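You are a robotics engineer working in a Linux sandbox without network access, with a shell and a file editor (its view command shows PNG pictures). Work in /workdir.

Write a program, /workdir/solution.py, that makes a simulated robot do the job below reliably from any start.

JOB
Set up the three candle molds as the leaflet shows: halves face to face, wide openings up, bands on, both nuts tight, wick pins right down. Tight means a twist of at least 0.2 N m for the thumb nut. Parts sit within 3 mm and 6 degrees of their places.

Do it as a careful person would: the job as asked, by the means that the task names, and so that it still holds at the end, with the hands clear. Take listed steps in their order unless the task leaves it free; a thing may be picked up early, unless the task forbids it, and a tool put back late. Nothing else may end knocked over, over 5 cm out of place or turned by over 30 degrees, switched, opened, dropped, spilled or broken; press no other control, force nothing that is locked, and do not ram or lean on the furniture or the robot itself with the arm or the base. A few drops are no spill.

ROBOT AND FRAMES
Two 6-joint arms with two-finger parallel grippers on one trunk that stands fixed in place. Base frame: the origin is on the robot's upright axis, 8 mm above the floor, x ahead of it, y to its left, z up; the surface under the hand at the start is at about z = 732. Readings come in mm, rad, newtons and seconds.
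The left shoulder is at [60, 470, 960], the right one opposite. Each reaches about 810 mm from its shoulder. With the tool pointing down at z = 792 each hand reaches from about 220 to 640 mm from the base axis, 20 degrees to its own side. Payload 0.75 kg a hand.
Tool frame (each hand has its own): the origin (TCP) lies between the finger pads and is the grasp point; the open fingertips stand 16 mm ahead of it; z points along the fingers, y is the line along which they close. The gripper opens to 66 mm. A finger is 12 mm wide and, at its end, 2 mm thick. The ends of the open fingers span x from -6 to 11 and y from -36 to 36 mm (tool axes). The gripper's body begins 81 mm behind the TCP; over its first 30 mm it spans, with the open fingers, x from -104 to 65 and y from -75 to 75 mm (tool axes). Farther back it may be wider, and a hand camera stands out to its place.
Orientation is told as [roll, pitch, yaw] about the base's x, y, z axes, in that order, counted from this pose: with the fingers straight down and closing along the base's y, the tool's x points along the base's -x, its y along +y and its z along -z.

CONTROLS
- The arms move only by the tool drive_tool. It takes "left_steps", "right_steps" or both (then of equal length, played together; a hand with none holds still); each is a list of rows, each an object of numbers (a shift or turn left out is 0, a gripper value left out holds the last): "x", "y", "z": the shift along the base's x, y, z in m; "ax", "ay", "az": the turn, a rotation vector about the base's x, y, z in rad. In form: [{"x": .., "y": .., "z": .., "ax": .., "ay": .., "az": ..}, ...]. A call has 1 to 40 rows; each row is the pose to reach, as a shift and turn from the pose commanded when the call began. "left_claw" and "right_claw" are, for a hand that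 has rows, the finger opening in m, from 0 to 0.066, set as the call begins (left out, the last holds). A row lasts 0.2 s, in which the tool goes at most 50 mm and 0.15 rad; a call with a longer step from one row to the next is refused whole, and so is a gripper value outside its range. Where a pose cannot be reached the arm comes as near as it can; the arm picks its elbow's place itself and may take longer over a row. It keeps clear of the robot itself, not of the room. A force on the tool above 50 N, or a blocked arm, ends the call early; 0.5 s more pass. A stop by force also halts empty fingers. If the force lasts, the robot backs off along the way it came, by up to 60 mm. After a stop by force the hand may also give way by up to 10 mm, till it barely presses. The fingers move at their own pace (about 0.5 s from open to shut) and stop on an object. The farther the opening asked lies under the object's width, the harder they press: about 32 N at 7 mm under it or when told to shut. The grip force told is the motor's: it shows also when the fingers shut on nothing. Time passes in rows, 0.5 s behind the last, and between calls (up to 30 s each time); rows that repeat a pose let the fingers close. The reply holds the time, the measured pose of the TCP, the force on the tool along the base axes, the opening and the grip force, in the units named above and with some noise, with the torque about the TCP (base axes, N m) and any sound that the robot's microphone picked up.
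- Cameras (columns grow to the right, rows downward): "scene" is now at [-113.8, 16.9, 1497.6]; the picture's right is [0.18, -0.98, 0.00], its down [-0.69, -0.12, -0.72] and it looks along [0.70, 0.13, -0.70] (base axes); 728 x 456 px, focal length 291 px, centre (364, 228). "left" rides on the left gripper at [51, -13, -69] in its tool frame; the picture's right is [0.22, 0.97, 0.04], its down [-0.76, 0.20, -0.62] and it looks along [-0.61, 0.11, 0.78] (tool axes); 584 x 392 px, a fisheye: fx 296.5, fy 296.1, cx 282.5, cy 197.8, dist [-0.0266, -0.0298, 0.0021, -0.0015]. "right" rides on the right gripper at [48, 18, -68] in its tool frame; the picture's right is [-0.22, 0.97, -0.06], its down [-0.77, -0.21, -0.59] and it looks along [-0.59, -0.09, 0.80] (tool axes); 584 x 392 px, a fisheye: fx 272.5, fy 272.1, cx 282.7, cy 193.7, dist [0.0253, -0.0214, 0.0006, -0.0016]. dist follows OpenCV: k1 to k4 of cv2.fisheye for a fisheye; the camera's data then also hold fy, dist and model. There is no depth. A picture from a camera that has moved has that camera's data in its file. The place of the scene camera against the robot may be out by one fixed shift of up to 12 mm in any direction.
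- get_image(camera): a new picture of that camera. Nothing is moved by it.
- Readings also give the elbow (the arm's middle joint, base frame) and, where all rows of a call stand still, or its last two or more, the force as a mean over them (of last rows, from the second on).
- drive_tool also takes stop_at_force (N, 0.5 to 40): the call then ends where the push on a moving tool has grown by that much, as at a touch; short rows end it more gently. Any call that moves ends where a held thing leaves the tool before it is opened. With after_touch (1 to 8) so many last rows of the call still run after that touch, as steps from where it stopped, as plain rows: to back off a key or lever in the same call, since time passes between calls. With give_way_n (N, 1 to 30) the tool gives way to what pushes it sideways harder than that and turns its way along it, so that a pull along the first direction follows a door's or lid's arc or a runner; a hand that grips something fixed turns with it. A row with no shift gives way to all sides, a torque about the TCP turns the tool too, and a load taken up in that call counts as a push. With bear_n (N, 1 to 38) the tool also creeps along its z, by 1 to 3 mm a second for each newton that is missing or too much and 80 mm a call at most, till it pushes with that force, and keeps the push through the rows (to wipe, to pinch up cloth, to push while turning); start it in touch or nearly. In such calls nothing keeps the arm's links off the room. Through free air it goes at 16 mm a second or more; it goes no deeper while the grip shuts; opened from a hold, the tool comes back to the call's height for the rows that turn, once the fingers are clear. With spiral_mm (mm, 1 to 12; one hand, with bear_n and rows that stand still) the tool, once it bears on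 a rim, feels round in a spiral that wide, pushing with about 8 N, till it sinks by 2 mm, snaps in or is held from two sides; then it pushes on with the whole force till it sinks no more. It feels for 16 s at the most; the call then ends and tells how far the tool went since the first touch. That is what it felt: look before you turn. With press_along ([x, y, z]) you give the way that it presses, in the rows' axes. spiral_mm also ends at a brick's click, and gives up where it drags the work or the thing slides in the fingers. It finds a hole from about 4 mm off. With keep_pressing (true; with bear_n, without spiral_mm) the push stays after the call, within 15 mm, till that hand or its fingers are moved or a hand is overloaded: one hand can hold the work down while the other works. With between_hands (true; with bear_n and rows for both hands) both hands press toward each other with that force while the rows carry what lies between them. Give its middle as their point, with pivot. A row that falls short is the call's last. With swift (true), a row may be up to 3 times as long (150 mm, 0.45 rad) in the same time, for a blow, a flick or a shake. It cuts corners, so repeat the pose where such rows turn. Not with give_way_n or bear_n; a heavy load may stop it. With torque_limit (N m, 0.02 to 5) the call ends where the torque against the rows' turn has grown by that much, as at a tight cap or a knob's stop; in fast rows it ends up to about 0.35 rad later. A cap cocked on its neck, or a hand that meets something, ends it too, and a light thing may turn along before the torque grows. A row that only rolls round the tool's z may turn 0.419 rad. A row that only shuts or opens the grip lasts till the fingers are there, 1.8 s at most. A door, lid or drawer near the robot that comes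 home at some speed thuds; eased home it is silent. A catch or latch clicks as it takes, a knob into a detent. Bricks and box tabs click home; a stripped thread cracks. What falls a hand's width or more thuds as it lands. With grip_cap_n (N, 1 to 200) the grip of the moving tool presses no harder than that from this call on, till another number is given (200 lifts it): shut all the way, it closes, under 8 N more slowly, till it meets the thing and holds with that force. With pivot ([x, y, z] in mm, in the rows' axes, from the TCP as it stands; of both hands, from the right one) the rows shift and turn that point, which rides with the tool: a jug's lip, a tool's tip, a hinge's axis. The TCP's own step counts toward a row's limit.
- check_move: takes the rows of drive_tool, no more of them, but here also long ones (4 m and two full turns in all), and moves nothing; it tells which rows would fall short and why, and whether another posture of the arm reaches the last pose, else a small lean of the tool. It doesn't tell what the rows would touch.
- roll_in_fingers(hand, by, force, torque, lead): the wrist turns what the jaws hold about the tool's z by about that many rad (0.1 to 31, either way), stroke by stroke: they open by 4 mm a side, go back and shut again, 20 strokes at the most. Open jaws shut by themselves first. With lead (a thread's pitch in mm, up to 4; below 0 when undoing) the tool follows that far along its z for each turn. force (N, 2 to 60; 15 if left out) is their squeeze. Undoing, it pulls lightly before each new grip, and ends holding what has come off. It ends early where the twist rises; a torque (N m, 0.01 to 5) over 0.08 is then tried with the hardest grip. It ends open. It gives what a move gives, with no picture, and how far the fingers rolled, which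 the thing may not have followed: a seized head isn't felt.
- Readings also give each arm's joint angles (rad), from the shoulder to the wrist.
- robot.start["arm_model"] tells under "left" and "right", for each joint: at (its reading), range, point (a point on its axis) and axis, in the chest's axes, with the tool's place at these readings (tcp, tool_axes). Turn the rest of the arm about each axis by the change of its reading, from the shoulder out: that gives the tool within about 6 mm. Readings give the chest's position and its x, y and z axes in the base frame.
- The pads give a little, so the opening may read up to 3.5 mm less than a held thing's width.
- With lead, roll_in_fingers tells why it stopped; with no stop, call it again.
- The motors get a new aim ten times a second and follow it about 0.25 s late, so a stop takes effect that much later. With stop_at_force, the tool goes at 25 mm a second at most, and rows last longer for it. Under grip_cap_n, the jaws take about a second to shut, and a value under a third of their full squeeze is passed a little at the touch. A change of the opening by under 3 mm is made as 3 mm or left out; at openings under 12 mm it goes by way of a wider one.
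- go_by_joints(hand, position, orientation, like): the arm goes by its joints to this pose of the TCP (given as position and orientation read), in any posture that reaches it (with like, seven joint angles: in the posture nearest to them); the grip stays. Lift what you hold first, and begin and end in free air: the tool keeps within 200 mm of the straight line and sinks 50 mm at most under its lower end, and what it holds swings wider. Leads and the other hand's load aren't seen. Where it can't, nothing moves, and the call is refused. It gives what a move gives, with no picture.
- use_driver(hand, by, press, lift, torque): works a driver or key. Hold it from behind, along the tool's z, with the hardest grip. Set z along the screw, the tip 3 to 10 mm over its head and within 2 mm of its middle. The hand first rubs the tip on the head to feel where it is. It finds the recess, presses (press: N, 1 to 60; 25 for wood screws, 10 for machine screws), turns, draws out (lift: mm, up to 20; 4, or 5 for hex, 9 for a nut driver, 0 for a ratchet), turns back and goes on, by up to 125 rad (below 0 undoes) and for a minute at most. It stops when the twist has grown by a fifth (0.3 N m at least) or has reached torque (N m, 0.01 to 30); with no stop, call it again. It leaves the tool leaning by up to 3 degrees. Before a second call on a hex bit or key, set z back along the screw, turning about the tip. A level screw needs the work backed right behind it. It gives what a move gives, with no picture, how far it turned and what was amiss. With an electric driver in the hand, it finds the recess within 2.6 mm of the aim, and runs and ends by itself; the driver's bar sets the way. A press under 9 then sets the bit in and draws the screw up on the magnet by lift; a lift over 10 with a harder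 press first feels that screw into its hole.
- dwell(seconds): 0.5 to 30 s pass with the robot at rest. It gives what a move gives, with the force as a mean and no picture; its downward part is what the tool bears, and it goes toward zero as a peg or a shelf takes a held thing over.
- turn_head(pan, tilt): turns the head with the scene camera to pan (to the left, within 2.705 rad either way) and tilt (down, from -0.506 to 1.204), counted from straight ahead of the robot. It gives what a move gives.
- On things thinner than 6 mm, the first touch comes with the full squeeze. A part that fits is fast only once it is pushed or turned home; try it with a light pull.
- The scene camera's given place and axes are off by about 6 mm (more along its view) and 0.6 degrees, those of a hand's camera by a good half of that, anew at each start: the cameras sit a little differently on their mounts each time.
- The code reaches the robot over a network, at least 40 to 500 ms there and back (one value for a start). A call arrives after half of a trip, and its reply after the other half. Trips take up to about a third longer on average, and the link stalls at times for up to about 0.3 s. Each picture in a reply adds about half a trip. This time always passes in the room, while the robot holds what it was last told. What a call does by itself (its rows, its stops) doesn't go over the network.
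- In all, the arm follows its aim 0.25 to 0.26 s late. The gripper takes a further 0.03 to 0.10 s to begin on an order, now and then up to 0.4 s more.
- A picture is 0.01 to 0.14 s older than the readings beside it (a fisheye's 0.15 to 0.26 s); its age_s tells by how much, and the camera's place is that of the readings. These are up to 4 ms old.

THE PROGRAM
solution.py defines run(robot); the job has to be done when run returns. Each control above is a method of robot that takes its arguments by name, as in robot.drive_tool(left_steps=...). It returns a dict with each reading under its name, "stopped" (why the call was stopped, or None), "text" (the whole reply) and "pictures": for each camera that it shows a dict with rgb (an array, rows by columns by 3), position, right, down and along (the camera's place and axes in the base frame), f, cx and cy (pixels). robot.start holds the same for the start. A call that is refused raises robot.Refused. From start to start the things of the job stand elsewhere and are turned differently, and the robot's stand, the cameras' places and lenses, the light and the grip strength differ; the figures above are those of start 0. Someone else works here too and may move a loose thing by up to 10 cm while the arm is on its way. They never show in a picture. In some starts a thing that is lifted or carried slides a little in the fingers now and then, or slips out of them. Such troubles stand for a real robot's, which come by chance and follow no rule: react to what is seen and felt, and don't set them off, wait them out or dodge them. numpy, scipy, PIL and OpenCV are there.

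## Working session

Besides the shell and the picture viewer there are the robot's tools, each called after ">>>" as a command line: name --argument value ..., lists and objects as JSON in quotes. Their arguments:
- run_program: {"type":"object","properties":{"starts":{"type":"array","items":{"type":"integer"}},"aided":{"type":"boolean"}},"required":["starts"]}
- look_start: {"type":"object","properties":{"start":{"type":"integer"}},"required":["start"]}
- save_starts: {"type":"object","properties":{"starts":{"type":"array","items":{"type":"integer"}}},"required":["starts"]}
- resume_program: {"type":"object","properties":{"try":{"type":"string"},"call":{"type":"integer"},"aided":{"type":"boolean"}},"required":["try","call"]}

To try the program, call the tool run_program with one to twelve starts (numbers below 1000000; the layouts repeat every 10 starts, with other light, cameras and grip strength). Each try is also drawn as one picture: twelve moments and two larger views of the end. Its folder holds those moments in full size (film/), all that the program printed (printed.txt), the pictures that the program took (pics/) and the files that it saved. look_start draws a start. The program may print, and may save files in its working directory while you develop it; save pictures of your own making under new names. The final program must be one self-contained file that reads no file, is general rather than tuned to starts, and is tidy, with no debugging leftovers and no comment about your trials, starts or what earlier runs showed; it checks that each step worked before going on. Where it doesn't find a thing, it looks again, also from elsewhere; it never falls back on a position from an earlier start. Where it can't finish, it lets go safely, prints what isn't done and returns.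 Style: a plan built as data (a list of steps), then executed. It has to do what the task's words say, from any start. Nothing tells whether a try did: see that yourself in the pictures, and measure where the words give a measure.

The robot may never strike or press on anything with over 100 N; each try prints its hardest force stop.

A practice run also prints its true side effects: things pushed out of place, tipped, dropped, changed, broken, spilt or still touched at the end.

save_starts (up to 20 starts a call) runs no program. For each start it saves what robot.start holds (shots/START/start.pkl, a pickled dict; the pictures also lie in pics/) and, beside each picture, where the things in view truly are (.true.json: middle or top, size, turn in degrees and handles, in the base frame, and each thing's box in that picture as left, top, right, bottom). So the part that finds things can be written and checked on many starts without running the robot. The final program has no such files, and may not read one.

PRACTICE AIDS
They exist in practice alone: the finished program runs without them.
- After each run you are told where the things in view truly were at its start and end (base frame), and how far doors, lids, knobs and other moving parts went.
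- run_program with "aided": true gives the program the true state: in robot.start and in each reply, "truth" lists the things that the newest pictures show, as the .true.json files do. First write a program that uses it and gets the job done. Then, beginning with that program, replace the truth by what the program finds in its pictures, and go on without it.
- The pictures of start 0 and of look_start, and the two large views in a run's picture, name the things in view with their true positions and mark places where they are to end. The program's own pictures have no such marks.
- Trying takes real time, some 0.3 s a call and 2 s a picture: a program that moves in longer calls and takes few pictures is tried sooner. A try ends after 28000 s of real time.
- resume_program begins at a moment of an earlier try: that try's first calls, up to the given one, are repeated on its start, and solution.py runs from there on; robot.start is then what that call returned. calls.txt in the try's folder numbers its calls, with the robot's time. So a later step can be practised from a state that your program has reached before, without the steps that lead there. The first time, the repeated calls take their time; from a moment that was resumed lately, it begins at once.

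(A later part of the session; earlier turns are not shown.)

>>> run_program --starts '[21,22,24,26]'

```text
start 21: the program ran to its end; ended at 1292 s after 467 calls; force stops 0; side effects: none; picture: runs/021_start21/film.png
truly, at the start (base frame, mm): mold base middle [636.0, 99.0, 805.0], turned -91.0 degrees; mold half middle [696.0, 346.0, 775.0], turned 50.0 degrees; mold half middle [421.0, 347.0, 775.0], turned -164.0 degrees; mold half middle [440.0, 438.0, 775.0], turned 122.0 degrees; mold half middle [604.0, 499.0, 783.0], turned -88.0 degrees; mold half middle [471.0, 579.0, 775.0], turned 158.0 degrees; mold half middle [722.0, 479.0, 775.0], turned 131.0 degrees; mold band middle [504.0, -142.0, 745.0], turned -165.0 degrees; wick pin middle [604.0, -153.0, 807.0], turned -85.0 degrees; mold band middle [547.0, -227.0, 745.0], turned 73.0 degrees; wick pin middle [609.0, -213.0, 807.0], turned -85.0 degrees; mold band middle [571.0, -333.0, 744.0], turned -164.0 degrees; wick pin middle [615.0, -273.0, 807.0], turned -85.0 degrees; pouring plate middle [479.0, 130.0, 755.0], turned 70.0 degrees; pin bridge middle [420.0, 158.0, 750.0], turned 63.0 degrees; thumb nut middle [406.0, -108.0, 737.0], turned -180.0 degrees
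truly, at the end (base frame, mm): mold base middle [274.0, 19.0, 805.0], turned -89.0 degrees; mold half middle [285.0, 105.0, 783.0], turned -90.0 degrees; mold half middle [209.0, 366.0, 741.0], turned 95.0 degrees; mold half middle [286.0, -66.0, 783.0], turned -90.0 degrees; mold half middle [286.0, 20.0, 783.0], turned -89.0 degrees; mold half middle [263.0, 104.0, 783.0], turned 90.0 degrees; mold half middle [264.0, 19.0, 783.0], turned 91.0 degrees; mold band middle [504.0, -142.0, 745.0], turned -165.0 degrees; wick pin middle [604.0, -153.0, 807.0], turned -85.0 degrees; mold band middle [547.0, -227.0, 745.0], turned 73.0 degrees; wick pin middle [609.0, -213.0, 807.0], turned -85.0 degrees; mold band middle [571.0, -333.0, 744.0], turned -164.0 degrees; wick pin middle [615.0, -273.0, 807.0], turned -85.0 degrees; pouring plate middle [479.0, 130.0, 755.0], turned 70.0 degrees; pin bridge middle [420.0, 158.0, 750.0], turned 63.0 degrees; thumb nut middle [406.0, -108.0, 737.0], turned -180.0 degrees
Setback in 'bring the base within reach': a move ended early: stopped in row 3 (right hand): the arm was block
Setback in 'stand the left rear half in the base': the half has slipped out
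Setback in 'stand the left rear half in the base': the fingers missed the half
Setback in 'stand the left rear half in the base': the half isn't where it was
Setback in 'stand the right front half against it': a move ended early: stopped in row 6 (left hand): the held
Setback in 'stand the right front half against it': the half has slipped out
Setback in 'stand the right front half against it': a move ended early: stopped in row 18 (left hand): the hel
Setback in 'stand the right front half against it': the half has slipped out
Setback in 'stand the right front half against it': the half can't be reached
Setback in 'stand the right front half against it': the half can't be reached
Setback in 'stand the right front half against it': the half can't be reached
Not done: stand the right front half against it; slide the left band on; slide the middle band on; slide the r

start 22: the program ran to its end; ended at 1451 s after 468 calls; force stops 0; side effects: none; picture: runs/021_start22/film.png
truly, at the start (base frame, mm): mold base middle [549.0, -9.0, 814.0], turned -86.0 degrees; mold half middle [262.0, 206.0, 784.0], turned 0.0 degrees; mold half middle [416.0, 225.0, 784.0], turned 128.0 degrees; mold half middle [429.0, 415.0, 784.0], turned -92.0 degrees; mold half middle [719.0, 194.0, 784.0], turned 141.0 degrees; mold half middle [709.0, 273.0, 784.0], turned -76.0 degrees; mold half middle [281.0, 93.0, 784.0], turned -101.0 degrees; mold band middle [523.0, -273.0, 754.0], turned 32.0 degrees; wick pin middle [595.0, -290.0, 817.0], turned -88.0 degrees; mold band middle [526.0, -359.0, 754.0], turned 78.0 degrees; wick pin middle [597.0, -352.0, 817.0], turned -88.0 degrees; mold band middle [496.0, -447.0, 754.0], turned 122.0 degrees;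 wick pin middle [598.0, -413.0, 817.0], turned -88.0 degrees; pouring plate middle [456.0, 26.0, 764.0], turned 105.0 degrees; pin bridge middle [364.0, -127.0, 757.0], turned -100.0 degrees; thumb nut middle [477.0, -305.0, 754.0], turned 95.0 degrees
truly, at the end (base frame, mm): mold base middle [262.0, 12.0, 814.0], turned -90.0 degrees; mold half middle [273.0, 12.0, 793.0], turned -90.0 degrees; mold half middle [274.0, 99.0, 793.0], turned -90.0 degrees; mold half middle [273.0, -75.0, 793.0], turned -91.0 degrees; mold half middle [251.0, 12.0, 793.0], turned 89.0 degrees; mold half middle [251.0, 99.0, 793.0], turned 89.0 degrees; mold half middle [343.0, 217.0, 760.0], turned 162.0 degrees; mold band middle [523.0, -273.0, 754.0], turned 32.0 degrees; wick pin middle [595.0, -290.0, 817.0], turned -88.0 degrees; mold band middle [526.0, -359.0, 754.0], turned 78.0 degrees; wick pin middle [597.0, -352.0, 817.0], turned -88.0 degrees; mold band middle [496.0, -447.0, 754.0], turned 122.0 degrees; wick pin middle [598.0, -413.0, 817.0], turned -88.0 degrees; pouring plate middle [429.0, 478.0, 743.0], turned 5.0 degrees; pin bridge middle [364.0, -127.0, 757.0], turned -100.0 degrees; thumb nut middle [477.0, -305.0, 754.0], turned 95.0 degrees
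Setback in 'stand the left rear half in the base': a move ended early: stopped in row 17 (left hand): the held
Setback in 'stand the left rear half in the base': the half has slipped out
Setback in 'stand the middle front half against it': a move ended early: out of reach
Setback in 'stand the right front half against it': the half can't be reached
Setback in 'stand the right front half against it': the half can't be reached
Setback in 'stand the right front half against it': the half can't be reached
Setback in 'stand the right front half against it': the half can't be reached
Setback in 'stand the right front half against it': the half can't be reached
Setback in 'stand the right front half against it': the half can't be reached
Setback in 'stand the right front half against it': the half can't be reached
Not done: stand the right front half against it; slide the left band on; slide the middle band on; slide the r

start 24: the program ran to its end; ended at 107 s after 45 calls; force stops 0; side effects: none; picture: runs/021_start24/film.png
truly, at the start (base frame, mm): mold base middle [533.0, 200.0, 810.0], turned -84.0 degrees; mold half middle [330.0, 487.0, 781.0], turned -77.0 degrees; mold half middle [635.0, 492.0, 781.0], turned -51.0 degrees; mold half middle [432.0, 429.0, 789.0], turned -100.0 degrees; mold half middle [308.0, 334.0, 781.0], turned -77.0 degrees; mold half middle [663.0, 615.0, 781.0], turned -116.0 degrees; mold half middle [591.0, 268.0, 781.0], turned 100.0 degrees; mold band middle [556.0, -18.0, 751.0], turned -133.0 degrees; wick pin middle [607.0, -23.0, 813.0], turned -86.0 degrees; mold band middle [532.0, -82.0, 751.0], turned 164.0 degrees; wick pin middle [611.0, -83.0, 813.0], turned -86.0 degrees; mold band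 middle [612.0, -276.0, 743.0], turned 31.0 degrees; wick pin middle [615.0, -143.0, 813.0], turned -86.0 degrees; pouring plate middle [417.0, 182.0, 761.0], turned -105.0 degrees; pin bridge middle [296.0, 60.0, 749.0], turned -71.0 degrees; thumb nut middle [409.0, -32.0, 743.0], turned -7.0 degrees
truly, at the end (base frame, mm): mold base middle [533.0, 200.0, 810.0], turned -84.0 degrees; mold half middle [330.0, 487.0, 781.0], turned -77.0 degrees; mold half middle [635.0, 492.0, 781.0], turned -51.0 degrees; mold half middle [432.0, 429.0, 789.0], turned -100.0 degrees; mold half middle [308.0, 334.0, 781.0], turned -77.0 degrees; mold half middle [663.0, 615.0, 781.0], turned -116.0 degrees; mold half middle [591.0, 268.0, 781.0], turned 100.0 degrees; mold band middle [556.0, -18.0, 751.0], turned -133.0 degrees; wick pin middle [607.0, -23.0, 813.0], turned -86.0 degrees; mold band middle [532.0, -82.0, 751.0], turned 164.0 degrees; wick pin middle [611.0, -83.0, 813.0], turned -86.0 degrees; mold band middle [612.0, -276.0, 743.0], turned 31.0 degrees; wick pin middle [615.0, -143.0, 813.0], turned -86.0 degrees; pouring plate middle [417.0, 182.0, 761.0], turned -105.0 degrees; pin bridge middle [296.0, 60.0, 749.0], turned -71.0 degrees; thumb nut middle [409.0, -32.0, 743.0], turned -7.0 degrees
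Setback in 'find the parts': a move ended early: out of reach
Setback in 'find the parts': a move ended early: out of reach
Setback in 'find the parts': a move ended early: out of reach
Setback in 'find the parts': a move ended early: out of reach
Setback in 'find the parts': a move ended early: out of reach
Setback in 'find the parts': a move ended early: out of reach
Setback in 'find the parts': a move ended early: out of reach
Not done: find the parts; bring the base within reach; stand the left rear half in the base; stand the middle

start 26: the program ran to its end; ended at 1257 s after 448 calls; force stops 0; side effects: none; picture: runs/021_start26/film.png
truly, at the start (base frame, mm): mold base middle [579.0, 121.0, 824.0], turned -104.0 degrees; mold half middle [455.0, 451.0, 795.0], turned -137.0 degrees; mold half middle [421.0, 292.0, 795.0], turned -24.0 degrees; mold half middle [519.0, -278.0, 803.0], turned -95.0 degrees; mold half middle [418.0, 542.0, 795.0], turned 173.0 degrees; mold half middle [683.0, 165.0, 795.0], turned 31.0 degrees; mold half middle [762.0, 317.0, 795.0], turned -13.0 degrees; mold band middle [564.0, 494.0, 765.0], turned -76.0 degrees; wick pin middle [628.0, 486.0, 827.0], turned -83.0 degrees; mold band middle [583.0, 392.0, 765.0], turned -100.0 degrees; wick pin middle [635.0, 426.0, 827.0], turned -83.0 degrees; mold band middle [521.0, -383.0, 757.0], turned -110.0 degrees; wick pin middle [642.0, 366.0, 827.0], turned -83.0 degrees; pouring plate middle [451.0, 104.0, 775.0], turned 106.0 degrees; pin bridge middle [349.0, 27.0, 767.0], turned -98.0 degrees; thumb nut middle [453.0, -172.0, 757.0], turned -177.0 degrees
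truly, at the end (base frame, mm): mold base middle [288.0, -1.0, 824.0], turned -87.0 degrees; mold half middle [296.0, 84.0, 803.0], turned -87.0 degrees; mold half middle [300.0, 0.0, 803.0], turned -88.0 degrees; mold half middle [303.0, -86.0, 803.0], turned -88.0 degrees; mold half middle [273.0, 83.0, 803.0], turned 92.0 degrees; mold half middle [277.0, -2.0, 803.0], turned 92.0 degrees; mold half middle [762.0, 317.0, 795.0], turned -13.0 degrees; mold band middle [564.0, 494.0, 765.0], turned -76.0 degrees; wick pin middle [628.0, 486.0, 827.0], turned -83.0 degrees; mold band middle [583.0, 392.0, 765.0], turned -100.0 degrees; wick pin middle [635.0, 426.0, 827.0], turned -83.0 degrees; mold band middle [521.0, -383.0, 757.0], turned -110.0 degrees; wick pin middle [642.0, 366.0, 827.0], turned -83.0 degrees; pouring plate middle [432.0, 101.0, 775.0], turned 89.0 degrees; pin bridge middle [304.0, 466.0, 763.0], turned 101.0 degrees; thumb nut middle [453.0, -172.0, 757.0], turned -177.0 degrees
Setback in 'bring the base within reach': a move ended early: stopped in row 3 (right hand): the arm was block
Setback in 'bring the base within reach': a move ended early: stopped in row 4 (right hand): the arm was block
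Setback in 'stand the right front half against it': the half can't be reached
Setback in 'stand the right front half against it': the half can't be reached
Setback in 'stand the right front half against it': the half can't be reached
Setback in 'stand the right front half against it': the half can't be reached
Setback in 'stand the right front half against it': the half can't be reached
Setback in 'stand the right front half against it': the half can't be reached
Setback in 'stand the right front half against it': the half can't be reached
Not done: stand the right front half against it; slide the left band on; slide the middle band on; slide the r
```

```bash
cd /workdir && python3 dev/summ.py 021
```

```text
021_start21 467 1292s ===== returned cpu 154 | 0 1R 1 2L 2L 2L 2L2 3L 4L 5L 6L3 7LL 7L 7 7 7
     59 156s TEXT stopped in row 3 (right hand): the arm was blocked; the commanded pose is now the measured one
     62 162s SETBACK a move ended early: stopped in row 3 (right hand): the arm was blocked; the commanded pose is now the measured one
     113 310s SETBACK the half has slipped out
     133 374s SETBACK the fingers missed the half
     145 421s SETBACK the half isn't where it was
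     334 850s TEXT heard: thud | stopped in row 6 (left hand): the held thing left the tool; the commanded pose is now the measured one
     334 850s SETBACK a move ended early: stopped in row 6 (left hand): the held thing left the tool; the commanded pose is now the measured one
     334 850s SETBACK the half has slipped out
     371 957s TEXT stopped in row 18 (left hand): the held thing left the tool; the commanded pose is now the measured one
     371 957s SETBACK a move ended early: stopped in row 18 (left hand): the held thing left the tool; the commanded pose is now the measured one
021_start22 468 1451s ===== returned cpu 118 | 0 1LL 2L 2L 3L 4L 5LL 6L 6L 7L 7 7 7 7 7 7
     102 274s TEXT heard: thud | stopped in row 17 (left hand): the held thing left the tool; the commanded pose is now the measured one
     102 274s SETBACK a move ended early: stopped in row 17 (left hand): the held thing left the tool; the commanded pose is now the measured one
     102 274s SETBACK the half has slipped out
     246 656s TEXT left hand short: row 15 (row 15: the arm would meet the robot's body; short by 7.0 mm and 0.017 rad)
     246 656s SETBACK a move ended early: out of reach
     317 849s SETBACK the half can't be reached
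     339 934s turns half 0.96 by 0 next 0.93
     342 950s SETBACK the half can't be reached
     364 1035s turns half 0.95 by 0 next 0.92
     367 1050s SETBACK the half can't be reached
021_start24 45 107s ===== returned cpu 34 | 0
     25 72s TEXT left hand short: row 5 (row 5: the arm would meet the robot's body; short by 20.0 mm and 0.087 rad)
     25 72s SETBACK a move ended early: out of reach
     28 78s TEXT left hand short: row 9 (row 9: the arm would meet the robot's body; short by 7.0 mm and 0.105 rad)
     28 78s SETBACK a move ended early: out of reach
     31 82s TEXT left hand short: row 2 (row 2: the arm would meet the robot's body; short by 5.0 mm and 0.07 rad)
     31 82s SETBACK a move ended early: out of reach
     34 86s TEXT left hand short: row 2 (row 2: the arm would meet the robot's body; short by 6.0 mm and 0.087 rad)
     34 86s SETBACK a move ended early: out of reach
     37 90s TEXT left hand short: row 2 (row 2: the arm would meet the robot's body; short by 5.0 mm and 0.087 rad)
     37 90s SETBACK a move ended early: out of reach
021_start26 448 1256s ===== returned cpu 126 | 0 1L 1 1 2L 3L2 4R 5L2 6L3 7 7 7 7 7 7 7
     58 150s TEXT stopped in row 3 (right hand): the arm was blocked; the commanded pose is now the measured one
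     61 156s SETBACK a move ended early: stopped in row 3 (right hand): the arm was blocked; the commanded pose is now the measured one
     87 217s TEXT stopped in row 4 (right hand): the arm was blocked; the commanded pose is now the measured one
     90 224s SETBACK a move ended early: stopped in row 4 (right hand): the arm was blocked; the commanded pose is now the measured one
     191 467s sits half [3.2 -0.0 -1.3 3.2 -0.3 -1.6] [-0.0 0.3 -0.4]
     301 718s sits half [-0.9 -2.3 -0.6 -0.9 -2.5 -0.5] [1.2 -0.1 -0.2]
     305 731s SETBACK the half can't be reached
     328 818s SETBACK the half can't be reached
     351 905s SETBACK the half can't be reached
     375 993s SETBACK the half can't be reached
```

```bash
cd /workdir && ls && wc -l src/*.py dev/*.py && ls runs | tail -30
```

```text
dev
old
pics
runs
shots
solution.py
src
start0
v
   165 src/a_geometry.py
   228 src/b_shapes.py
   270 src/c_vision.py
   147 src/d_belief.py
   124 src/e_arms.py
   153 src/f_scene.py
   184 src/g_room.py
   179 src/h_rig.py
   201 src/i_hands.py
   452 src/j_job.py
    55 src/k_plan.py
    44 dev/ba.py
    11 dev/build.py
    27 dev/camposes.py
    17 dev/data.py
    13 dev/fingcal.py
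    40 dev/fingfit.py
    61 dev/harness.py
    37 dev/kin.py
    16 dev/load.py
     1 dev/main.py
    11 dev/mont.py
    24 dev/ortho.py
    27 dev/rp.py
    20 dev/stiff.py
    13 dev/stiff2.py
    23 dev/stiff3.py
     9 dev/sub.py
    20 dev/summ.py
    25 dev/t_cue.py
    27 dev/t_hand.py
    66 dev/t_plan.py
    29 dev/t_survey.py
    15 dev/top.py
    18 dev/truth.py
    18 dev/x_nut.py
    33 dev/x_settle.py
    43 dev/xlib.py
  2846 total
005_start4
005_start5
005_start6
005_start7
005_start8
005_start9
006_start0
007_start0
008_start0
008_start3
008_start5
008_start8
009_start15
010_start0
010_start8
011_start0
011_start3
012_start0
013_start0
014_start0
015_start0
016_start0
017_start0
018_start0
019_start0
020_start0
021_start21
021_start22
021_start24
021_start26
```

```bash
cd /workdir && cat src/a_geometry.py src/b_shapes.py
```

```text
import itertools
from collections import Counter, namedtuple
from contextlib import suppress
from functools import lru_cache

import cv2
import numpy as np
from scipy import ndimage
from scipy.linalg import block_diag
from scipy.spatial import ConvexHull, cKDTree

# --------------------------------------------------------------------------
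# Poses (4 x 4 matrices, mm) and arm kinematics
# --------------------------------------------------------------------------

DEG = np.pi / 180
X, Y, Z = np.eye(3)
HANDS = ("left", "right")
TABLE_ROUGHLY = 736
TOOL_DOWN = np.diag([-1.0, 1.0, -1.0])
norm = np.linalg.norm


def unit(v):
    v = np.asarray(v, float)
    return v / np.maximum(norm(v, axis=-1, keepdims=True), 1e-12)


def rot(vector):
    return cv2.Rodrigues(np.array(vector, float))[0]


def rotvec(R):
    axis = np.array([R[2, 1] - R[1, 2], R[0, 2] - R[2, 0], R[1, 0] - R[0, 1]]) / 2
    sine, cosine = norm(axis), (np.trace(R) - 1) / 2
    if sine < 1e-6:
        return axis if cosine > 0 else np.pi * unit((R + np.eye(3))[np.argmax(np.diag(R))])
    return axis / sine * np.arctan2(sine, cosine)


def skew(v):
    return np.array([[0, -v[2], v[1]], [v[2], 0, -v[0]], [-v[1], v[0], 0]])


def pose(p=(0, 0, 0), R=None):
    T = np.eye(4)
    T[:3, 3] = p
    if R is not None:
        T[:3, :3] = R
    return T


def inverse(T):
    return pose(-T[:3, 3] @ T[:3, :3], T[:3, :3].T)


def apply(T, points):
    return np.asarray(points, float) @ T[:3, :3].T + T[:3, 3]


def shifted(T, by):
    return pose(T[:3, 3] + by, T[:3, :3])


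def backed(T, mm):
    return shifted(T, -mm * T[:3, 2])


def turned(T, vector, about):
    R = rot(vector)
    return pose(about - R @ about, R) @ T


def exp(step):
    return pose(step[:3], rot(step[3:6]))


def log(T):
    return np.r_[T[:3, 3], rotvec(T[:3, :3])]


def adjoint(T):
    A = np.zeros((6, 6))
    A[:3, :3] = A[3:, 3:] = T[:3, :3]
    A[:3, 3:] = skew(T[:3, 3]) @ T[:3, :3]
    return A


def spread(mm, degrees):
    """Covariance of a pose from its standard deviations."""
    return np.diag(np.r_[np.ones(3) * mm, np.ones(3) * DEG * degrees] ** 2)


def angle(u, v):
    return np.arccos(np.clip(unit(u) @ unit(v), -1, 1))


def heading(v):
    return np.arctan2(v[1], v[0])


def wrap(a, period=2 * np.pi):
    return (a + period / 2) % period - period / 2


def ramp(value, low, high):
    return np.clip((value - low) / (high - low), 0, 1)


def read_pose(reply, side):
    roll, pitch, yaw = reply[side + "_orientation"]
    return pose(reply[side + "_position"], rot(yaw * Z) @ rot(pitch * Y) @ rot(roll * X) @ TOOL_DOWN)


class Linkage:
    """Waist, shoulder, elbow, forearm roll, wrist pitch and tool roll of one arm."""

    AXES = (Z, Y, Y, Z, Y, Z)

    def __init__(self, start, side):
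        model = start["arm_model"][side]
        points = np.array(model["point"])
        self.shoulder = points[1] + np.round(start["chest position"])
        self.upper = norm(points[3] - points[1])
        self.fore = norm(points[5] - points[3])
        self.hand = norm(model["tcp"] - points[5])
        self.bend = angle(points[3] - points[1], Z) - model["at"][1]
        self.limits = np.delete(model["range"], 2, axis=0)
        self.links = [0 * Z, self.upper * rot(self.bend * Y) @ Z, self.fore * Z, 0 * Z, 0 * Z, self.hand * Z]

    def chain(self, q):
        """The tool pose, the joints' places and the joints' axes."""
        p, R = self.shoulder, np.eye(3)
        places, axes = [], []
        for value, axis, link in zip(q, self.AXES, self.links):
            places.append(p)
            axes.append(R @ axis)
            R = R @ rot(value * axis)
            p = p + R @ link
        return pose(p, R), np.array(places), np.array(axes)

    def forward(self, q):
        return self.chain(q)[0]

    def motion(self, q):
        """How the tool moves, in its own frame, with each joint."""
        T, places, axes = self.chain(q)
        return np.c_[np.cross(axes, T[:3, 3] - places) @ T[:3, :3], axes @ T[:3, :3]].T

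    def joints(self, T):
        """Elbow-up joint angles for a tool pose; a pose out of reach gives a straight elbow."""
        wrist = T[:3, 3] - self.hand * T[:3, 2] - self.shoulder
        span = max(norm(wrist), 50.0)
        slope = angle(wrist, Z)
        a, b = self.upper, self.fore
        upper = slope - np.arccos(min(1, (a * a + span * span - b * b) / (2 * a * span)))
        fore = slope + np.arccos(min(1, (b * b + span * span - a * a) / (2 * b * span)))
        M = (rot(heading(wrist) * Z) @ rot(fore * Y)).T @ T[:3, :3]
        return np.array([heading(wrist), upper - self.bend, fore - upper + self.bend,
                         heading(M[:, 2]), angle(M[:, 2], Z), np.arctan2(M[2, 1], -M[2, 0])])

    def slack(self, q):
        """How far (rad) the joints are from their ends, a straight elbow and a straight wrist."""
        return min((q - self.limits[:, 0]).min(), (self.limits[:, 1] - q).min(),
                   q[2] - self.bend - 0.15, q[4] - 0.15)
# --------------------------------------------------------------------------
# Shapes of the parts and of the hand
# --------------------------------------------------------------------------

# Sizes hold for a kit whose base is 300 long; the kit's scale is measured.
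# A part's origin is the middle of its underside, its x the long way.
SOCKETS, STUDS = (-85, 0, 85), (-135, 135)
BASE_TOP, BRIDGE_TOP, STUD_TOP = 20, 132, 148

PLAIN, BLUE, BROWN, BRASS, RED, WHITE, BLACK, HOLLOW, STEEL = range(9)


class Solid:
    """A convex body, as its corners and its bounding planes."""

    def __init__(self, corners, planes=None):
        self.corners = np.array(corners, float)
        self.planes = np.unique(ConvexHull(self.corners).equations.round(5), axis=0) if planes is None else planes
        self.centre = self.corners.mean(0)
        self.radius = norm(self.corners - self.centre, axis=1).max()

    def placed(self, T, scale=1.0):
        normals = self.planes[:, :3] @ T[:3, :3].T
        return Solid(apply(T, scale * self.corners), np.c_[normals, scale * self.planes[:, 3] - normals @ T[:3, 3]])

    def distance(self, points):
        """Roughly how far each point lies outside."""
        return (self.planes[:, :3] @ points.T + self.planes[:, 3:]).max(0)


def block(low, high):
    return Solid(list(itertools.product(*zip(low, high))))


def balls(centres, radius):
    return np.c_[centres, np.broadcast_to(radius, len(centres))]


class Shape:
    """A part's outline, as points along its edges, and the solids that it is made of.

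    Each point has the edge's direction, the normals of the two faces that meet there,
    a signed radius where it stands for the side of a cylinder, its length of edge and its look.
    """

    def __init__(self, look, step):
        self.look, self.step = look, step
        self.rows, self.solids = [], []

    def edge(self, p, q, first, second, look=None, radius=0.0):
        p, q = np.array(p, float), np.array(q, float)
        count = max(2, round(norm(q - p) / self.step))
        for t in (np.arange(count) + 0.5) / count:
            self.rows.append(np.r_[p + t * (q - p), unit(q - p), first, second, radius,
                                   norm(q - p) / count, self.look if look is None else look])

    def frame(self, low, high, z, up, out=1, look=None):
        (x0, y0), (x1, y1) = low[:2], high[:2]
        self.edge((x0, y0, z), (x1, y0, z), up * Z, -out * Y, look)
        self.edge((x0, y1, z), (x1, y1, z), up * Z, out * Y, look)
        self.edge((x0, y0, z), (x0, y1, z), up * Z, -out * X, look)
        self.edge((x1, y0, z), (x1, y1, z), up * Z, out * X, look)

    def box(self, low, high, solid=True):
        self.frame(low, high, low[2], -1)
        self.frame(low, high, high[2], 1)
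        for (x, sx), (y, sy) in itertools.product(((low[0], -1), (high[0], 1)), ((low[1], -1), (high[1], 1))):
            self.edge((x, y, low[2]), (x, y, high[2]), sx * X, sy * Y)
        if solid:
            self.solids.append(block(low, high))

    def rim(self, centre, radius, up, out=1, look=None, arc=2 * np.pi):
        count = max(10, round(arc * radius / self.step))
        for a in (np.arange(count) + 0.5) / count * arc:
            radial = np.array([np.cos(a), np.sin(a), 0])
            self.rows.append(np.r_[centre + radius * radial, np.cross(Z, radial), up * Z, out * radial, 0,
                                   arc * radius / count, self.look if look is None else look])

    def rod(self, x, z0, z1, radius, look=None):
        for side in (-1, 1):
            self.edge((x, 0, z0), (x, 0, z1), 0 * Z, 0 * Z, look, side * radius)
        self.solids.append(Solid([(x + radius * np.cos(a), radius * np.sin(a), z)
                                  for a in np.arange(10) * np.pi / 5 for z in (z0, z1)]))

    def erase(self, where):
        self.rows = [row for row in self.rows if not where(*row[:3])]

    def scaled(self, scale=1.0):
        """The finished shape at that scale."""
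        self.rows = rows = np.asarray(self.rows)
        shape = Shape(self.look, self.step)
        shape.along, shape.first, shape.second = (rows[:, i:i + 3] for i in (3, 6, 9))
        shape.points, shape.radius, shape.length = scale * rows[:, :3], scale * rows[:, 12], scale * rows[:, 13]
        shape.looks = rows[:, 14].astype(int)
        shape.solids = [solid.placed(np.eye(4), scale) for solid in self.solids]
        shape.corners = np.vstack([solid.corners for solid in shape.solids] or [shape.points])
        shape.low, shape.high = shape.corners.min(0), shape.corners.max(0)
        shape.middle = (shape.low + shape.high) / 2
        return shape


def base_shape():
    shape = Shape(PLAIN, 5)
    shape.box((-150, -36, 0), (150, 36, BASE_TOP))
    shape.erase(lambda x, y, z: z == 0)
    for x in SOCKETS:
        shape.frame((x - 21.6, -19.6), (x + 21.6, 19.6), BASE_TOP, 1, -1, HOLLOW)
    for x in STUDS:
        shape.rod(x, BASE_TOP, STUD_TOP, 4, STEEL)
    return shape


def half_shape():
    """The groove faces -y; the ledge for the band is on the back."""
    shape = Shape(BLUE, 3)
    shape.box((-21, -9.5, 0), (21, 9.5, 90))
    shape.erase(lambda x, y, z: z > 89 and y < 0 and abs(x) < 11.5)
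    shape.rim((0, -9.5, 90), 11, 1, -1, HOLLOW, np.pi)
    for x in (-11, 11):
        shape.edge((x, -9.5, 30), (x, -9.5, 89), -Y, -Y, PLAIN)
    shape.edge((-16, 12.5, 66), (16, 12.5, 66), Y, Y, PLAIN)
    shape.solids.append(block((-16, 9.5, 60), (16, 12.5, 66)))
    return shape


def band_shape():
    shape = Shape(BROWN, 4)
    shape.box((-24.8, -22.9, 0), (24.8, 22.9, 14), solid=False)
    shape.frame((-21.8, -19.9), (21.8, 19.9), 14, 1, -1)
    shape.frame((-21.8, -19.9), (21.8, 19.9), 0, -1, -1)
    for side in (-1, 1):
        shape.solids += [block((-24.8, side * 19.9, 0), (24.8, side * 22.9, 14)),
                         block((side * 21.8, -22.9, 0), (side * 24.8, 22.9, 14))]
    return shape


def plate_shape():
    shape = Shape(WHITE, 5)
    shape.box((-150, -26, 0), (150, 26, 8))
    shape.step = 2.5
    for x in SOCKETS + STUDS:
        shape.rim((x, 0, 8), 4.4 if x in STUDS else 10.5, 1, -1, HOLLOW)
    return shape


def bridge_shape():
    shape = Shape(BLACK, 4)
    shape.box((-150, -8, 14), (150, 8, 26))
    for x in STUDS:
        shape.box((x - 12, -8, 0), (x + 12, 8, 14))
    shape.erase(lambda x, y, z: z == 14 and 122 < abs(x) < 149)
    for x in SOCKETS + STUDS:
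        shape.rim((x, 0, 26), 4.4 if x in STUDS else 2.3, 1, -1, PLAIN)
    return shape


def nut_shape():
    shape = Shape(BRASS, 2.5)
    shape.rod(0, 3, 14, 14)
    shape.rim((0, 0, 3), 14, -1)
    shape.rim((0, 0, 14), 14, 1)
    shape.rim((0, 0, 14), 4, 1, -1, PLAIN)
    shape.solids.append(block((-5, -5, 0), (5, 5, 3)))
    return shape


def pin_shape():
    shape = Shape(RED, 2.5)
    shape.rod(0, 123, 137, 7.5)
    shape.rim((0, 0, 122.6), 7.3, -1)
    shape.rim((0, 0, 137.3), 7.2, 1)
    shape.rod(0, 2, 123, 1.5, STEEL)
    return shape


# One finger in the tool frame, y counted outward from the edge with which it grips.
TIP = np.array([3.2, 0.0, 15.25])
FINGER = (
    [(8.1, 0, 15.25), (-1.7, 0, 15.25), (8.1, 2.1, 15.25), (-1.7, 2.1, 15.25), (19.3, 5.5, -40), (19.3, 26.3, -40),
     (-26.5, 6.9, -54), (-21.5, 26.3, -40), (-21, 7, -81), (-21, 27, -81), (21, 7, -81), (21, 27, -81)],
    [(x, y, z) for y in (6, 27) for x, z in ((19, -38), (26, -44), (28.5, -51), (26, -58), (19, -61))],
)
FINGERS = [(side, Solid(np.array(piece) * (1, side, 1))) for side in (-1, 1) for piece in FINGER]
HAND_BODY = [block((-32, -75, -115), (32, 75, -81)), block((-40, -50, -230), (40, 50, -110)),
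             block((-104, -25, -150), (0, 25, -81)), block((30, -30, -115), (66, 30, -60))]

# The slab on which the robot's arms stand.
SLAB = block((-300, -650, 600), (186, 650, 833))
SLAB_EDGE = balls(np.linspace((186, -650, 833), (186, 650, 833), 130), 0)


def hand_solids(opening):
    return [solid.placed(pose(side * opening / 2 * Y)) for side, solid in FINGERS] + HAND_BODY


def fingers_shape(opening):
    """The edges of both fingers that a hand camera sees against the background."""
    shape = Shape(BLACK, 2.0)
    corners = np.array([(8.1, 0, 15.25), (-1.67, 0, 15.23), (-25.09, 6.52, -50),
                        (8.1, 2.11, 15.25), (16.21, 19.73, -25)])
    for side in (-1, 1):
        front, back, root, outer, flank = (corners + (0, opening / 2, 0)) * (1, side, 1)
        inward = unit((0, -side, -0.1))
        shape.edge(front, back, inward, Z)
        shape.edge(back, root, inward, unit((-1, 0, 0.35)))
        shape.edge(outer, flank, unit((1, 0, 0.2)), unit((0, side, 0.43)))
    return shape.scaled()


def turns(axis, *degrees):
    return [rot(d * DEG * np.asarray(axis)) for d in degrees]


# count: how many there are; yaws: the headings to try; rests: which ways up it may lie, the usual first;
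# lean, raised: how far (degrees, mm) it may tilt or lie above the table; twins: turns that look much alike.
Kind = namedtuple("Kind", "shape count yaws rests lean raised twins")
AS_IS = turns(X, 0)
KINDS = {
    "plate": Kind(plate_shape(), 1, range(0, 180, 3), AS_IS, 2, 20, AS_IS),
    "bridge": Kind(bridge_shape(), 1, range(0, 180, 3), turns(X, 0, 90, -90, 180), 2, 10, AS_IS),
    "base": Kind(base_shape(), 1, range(0, 180, 3), AS_IS, 0.1, 0.2, AS_IS),
    "half": Kind(half_shape(), 6, range(0, 360, 20), turns(X, 0, 90, -90) + turns(Y, 90, -90), 2, 8,
                 turns(Z, *range(0, 360, 20))),
    "pin": Kind(pin_shape(), 3, range(0, 360, 10), turns(X, 0, 87), 3, 15, AS_IS),
    "nut": Kind(nut_shape(), 2, range(1), AS_IS, 4, 10, AS_IS),
    "band": Kind(band_shape(), 3, range(0, 90, 10), AS_IS, 6, 10, turns(Z, *range(0, 180, 30))),
}
LOOSE_KINDS = [name for name in KINDS if name != "base"]
```

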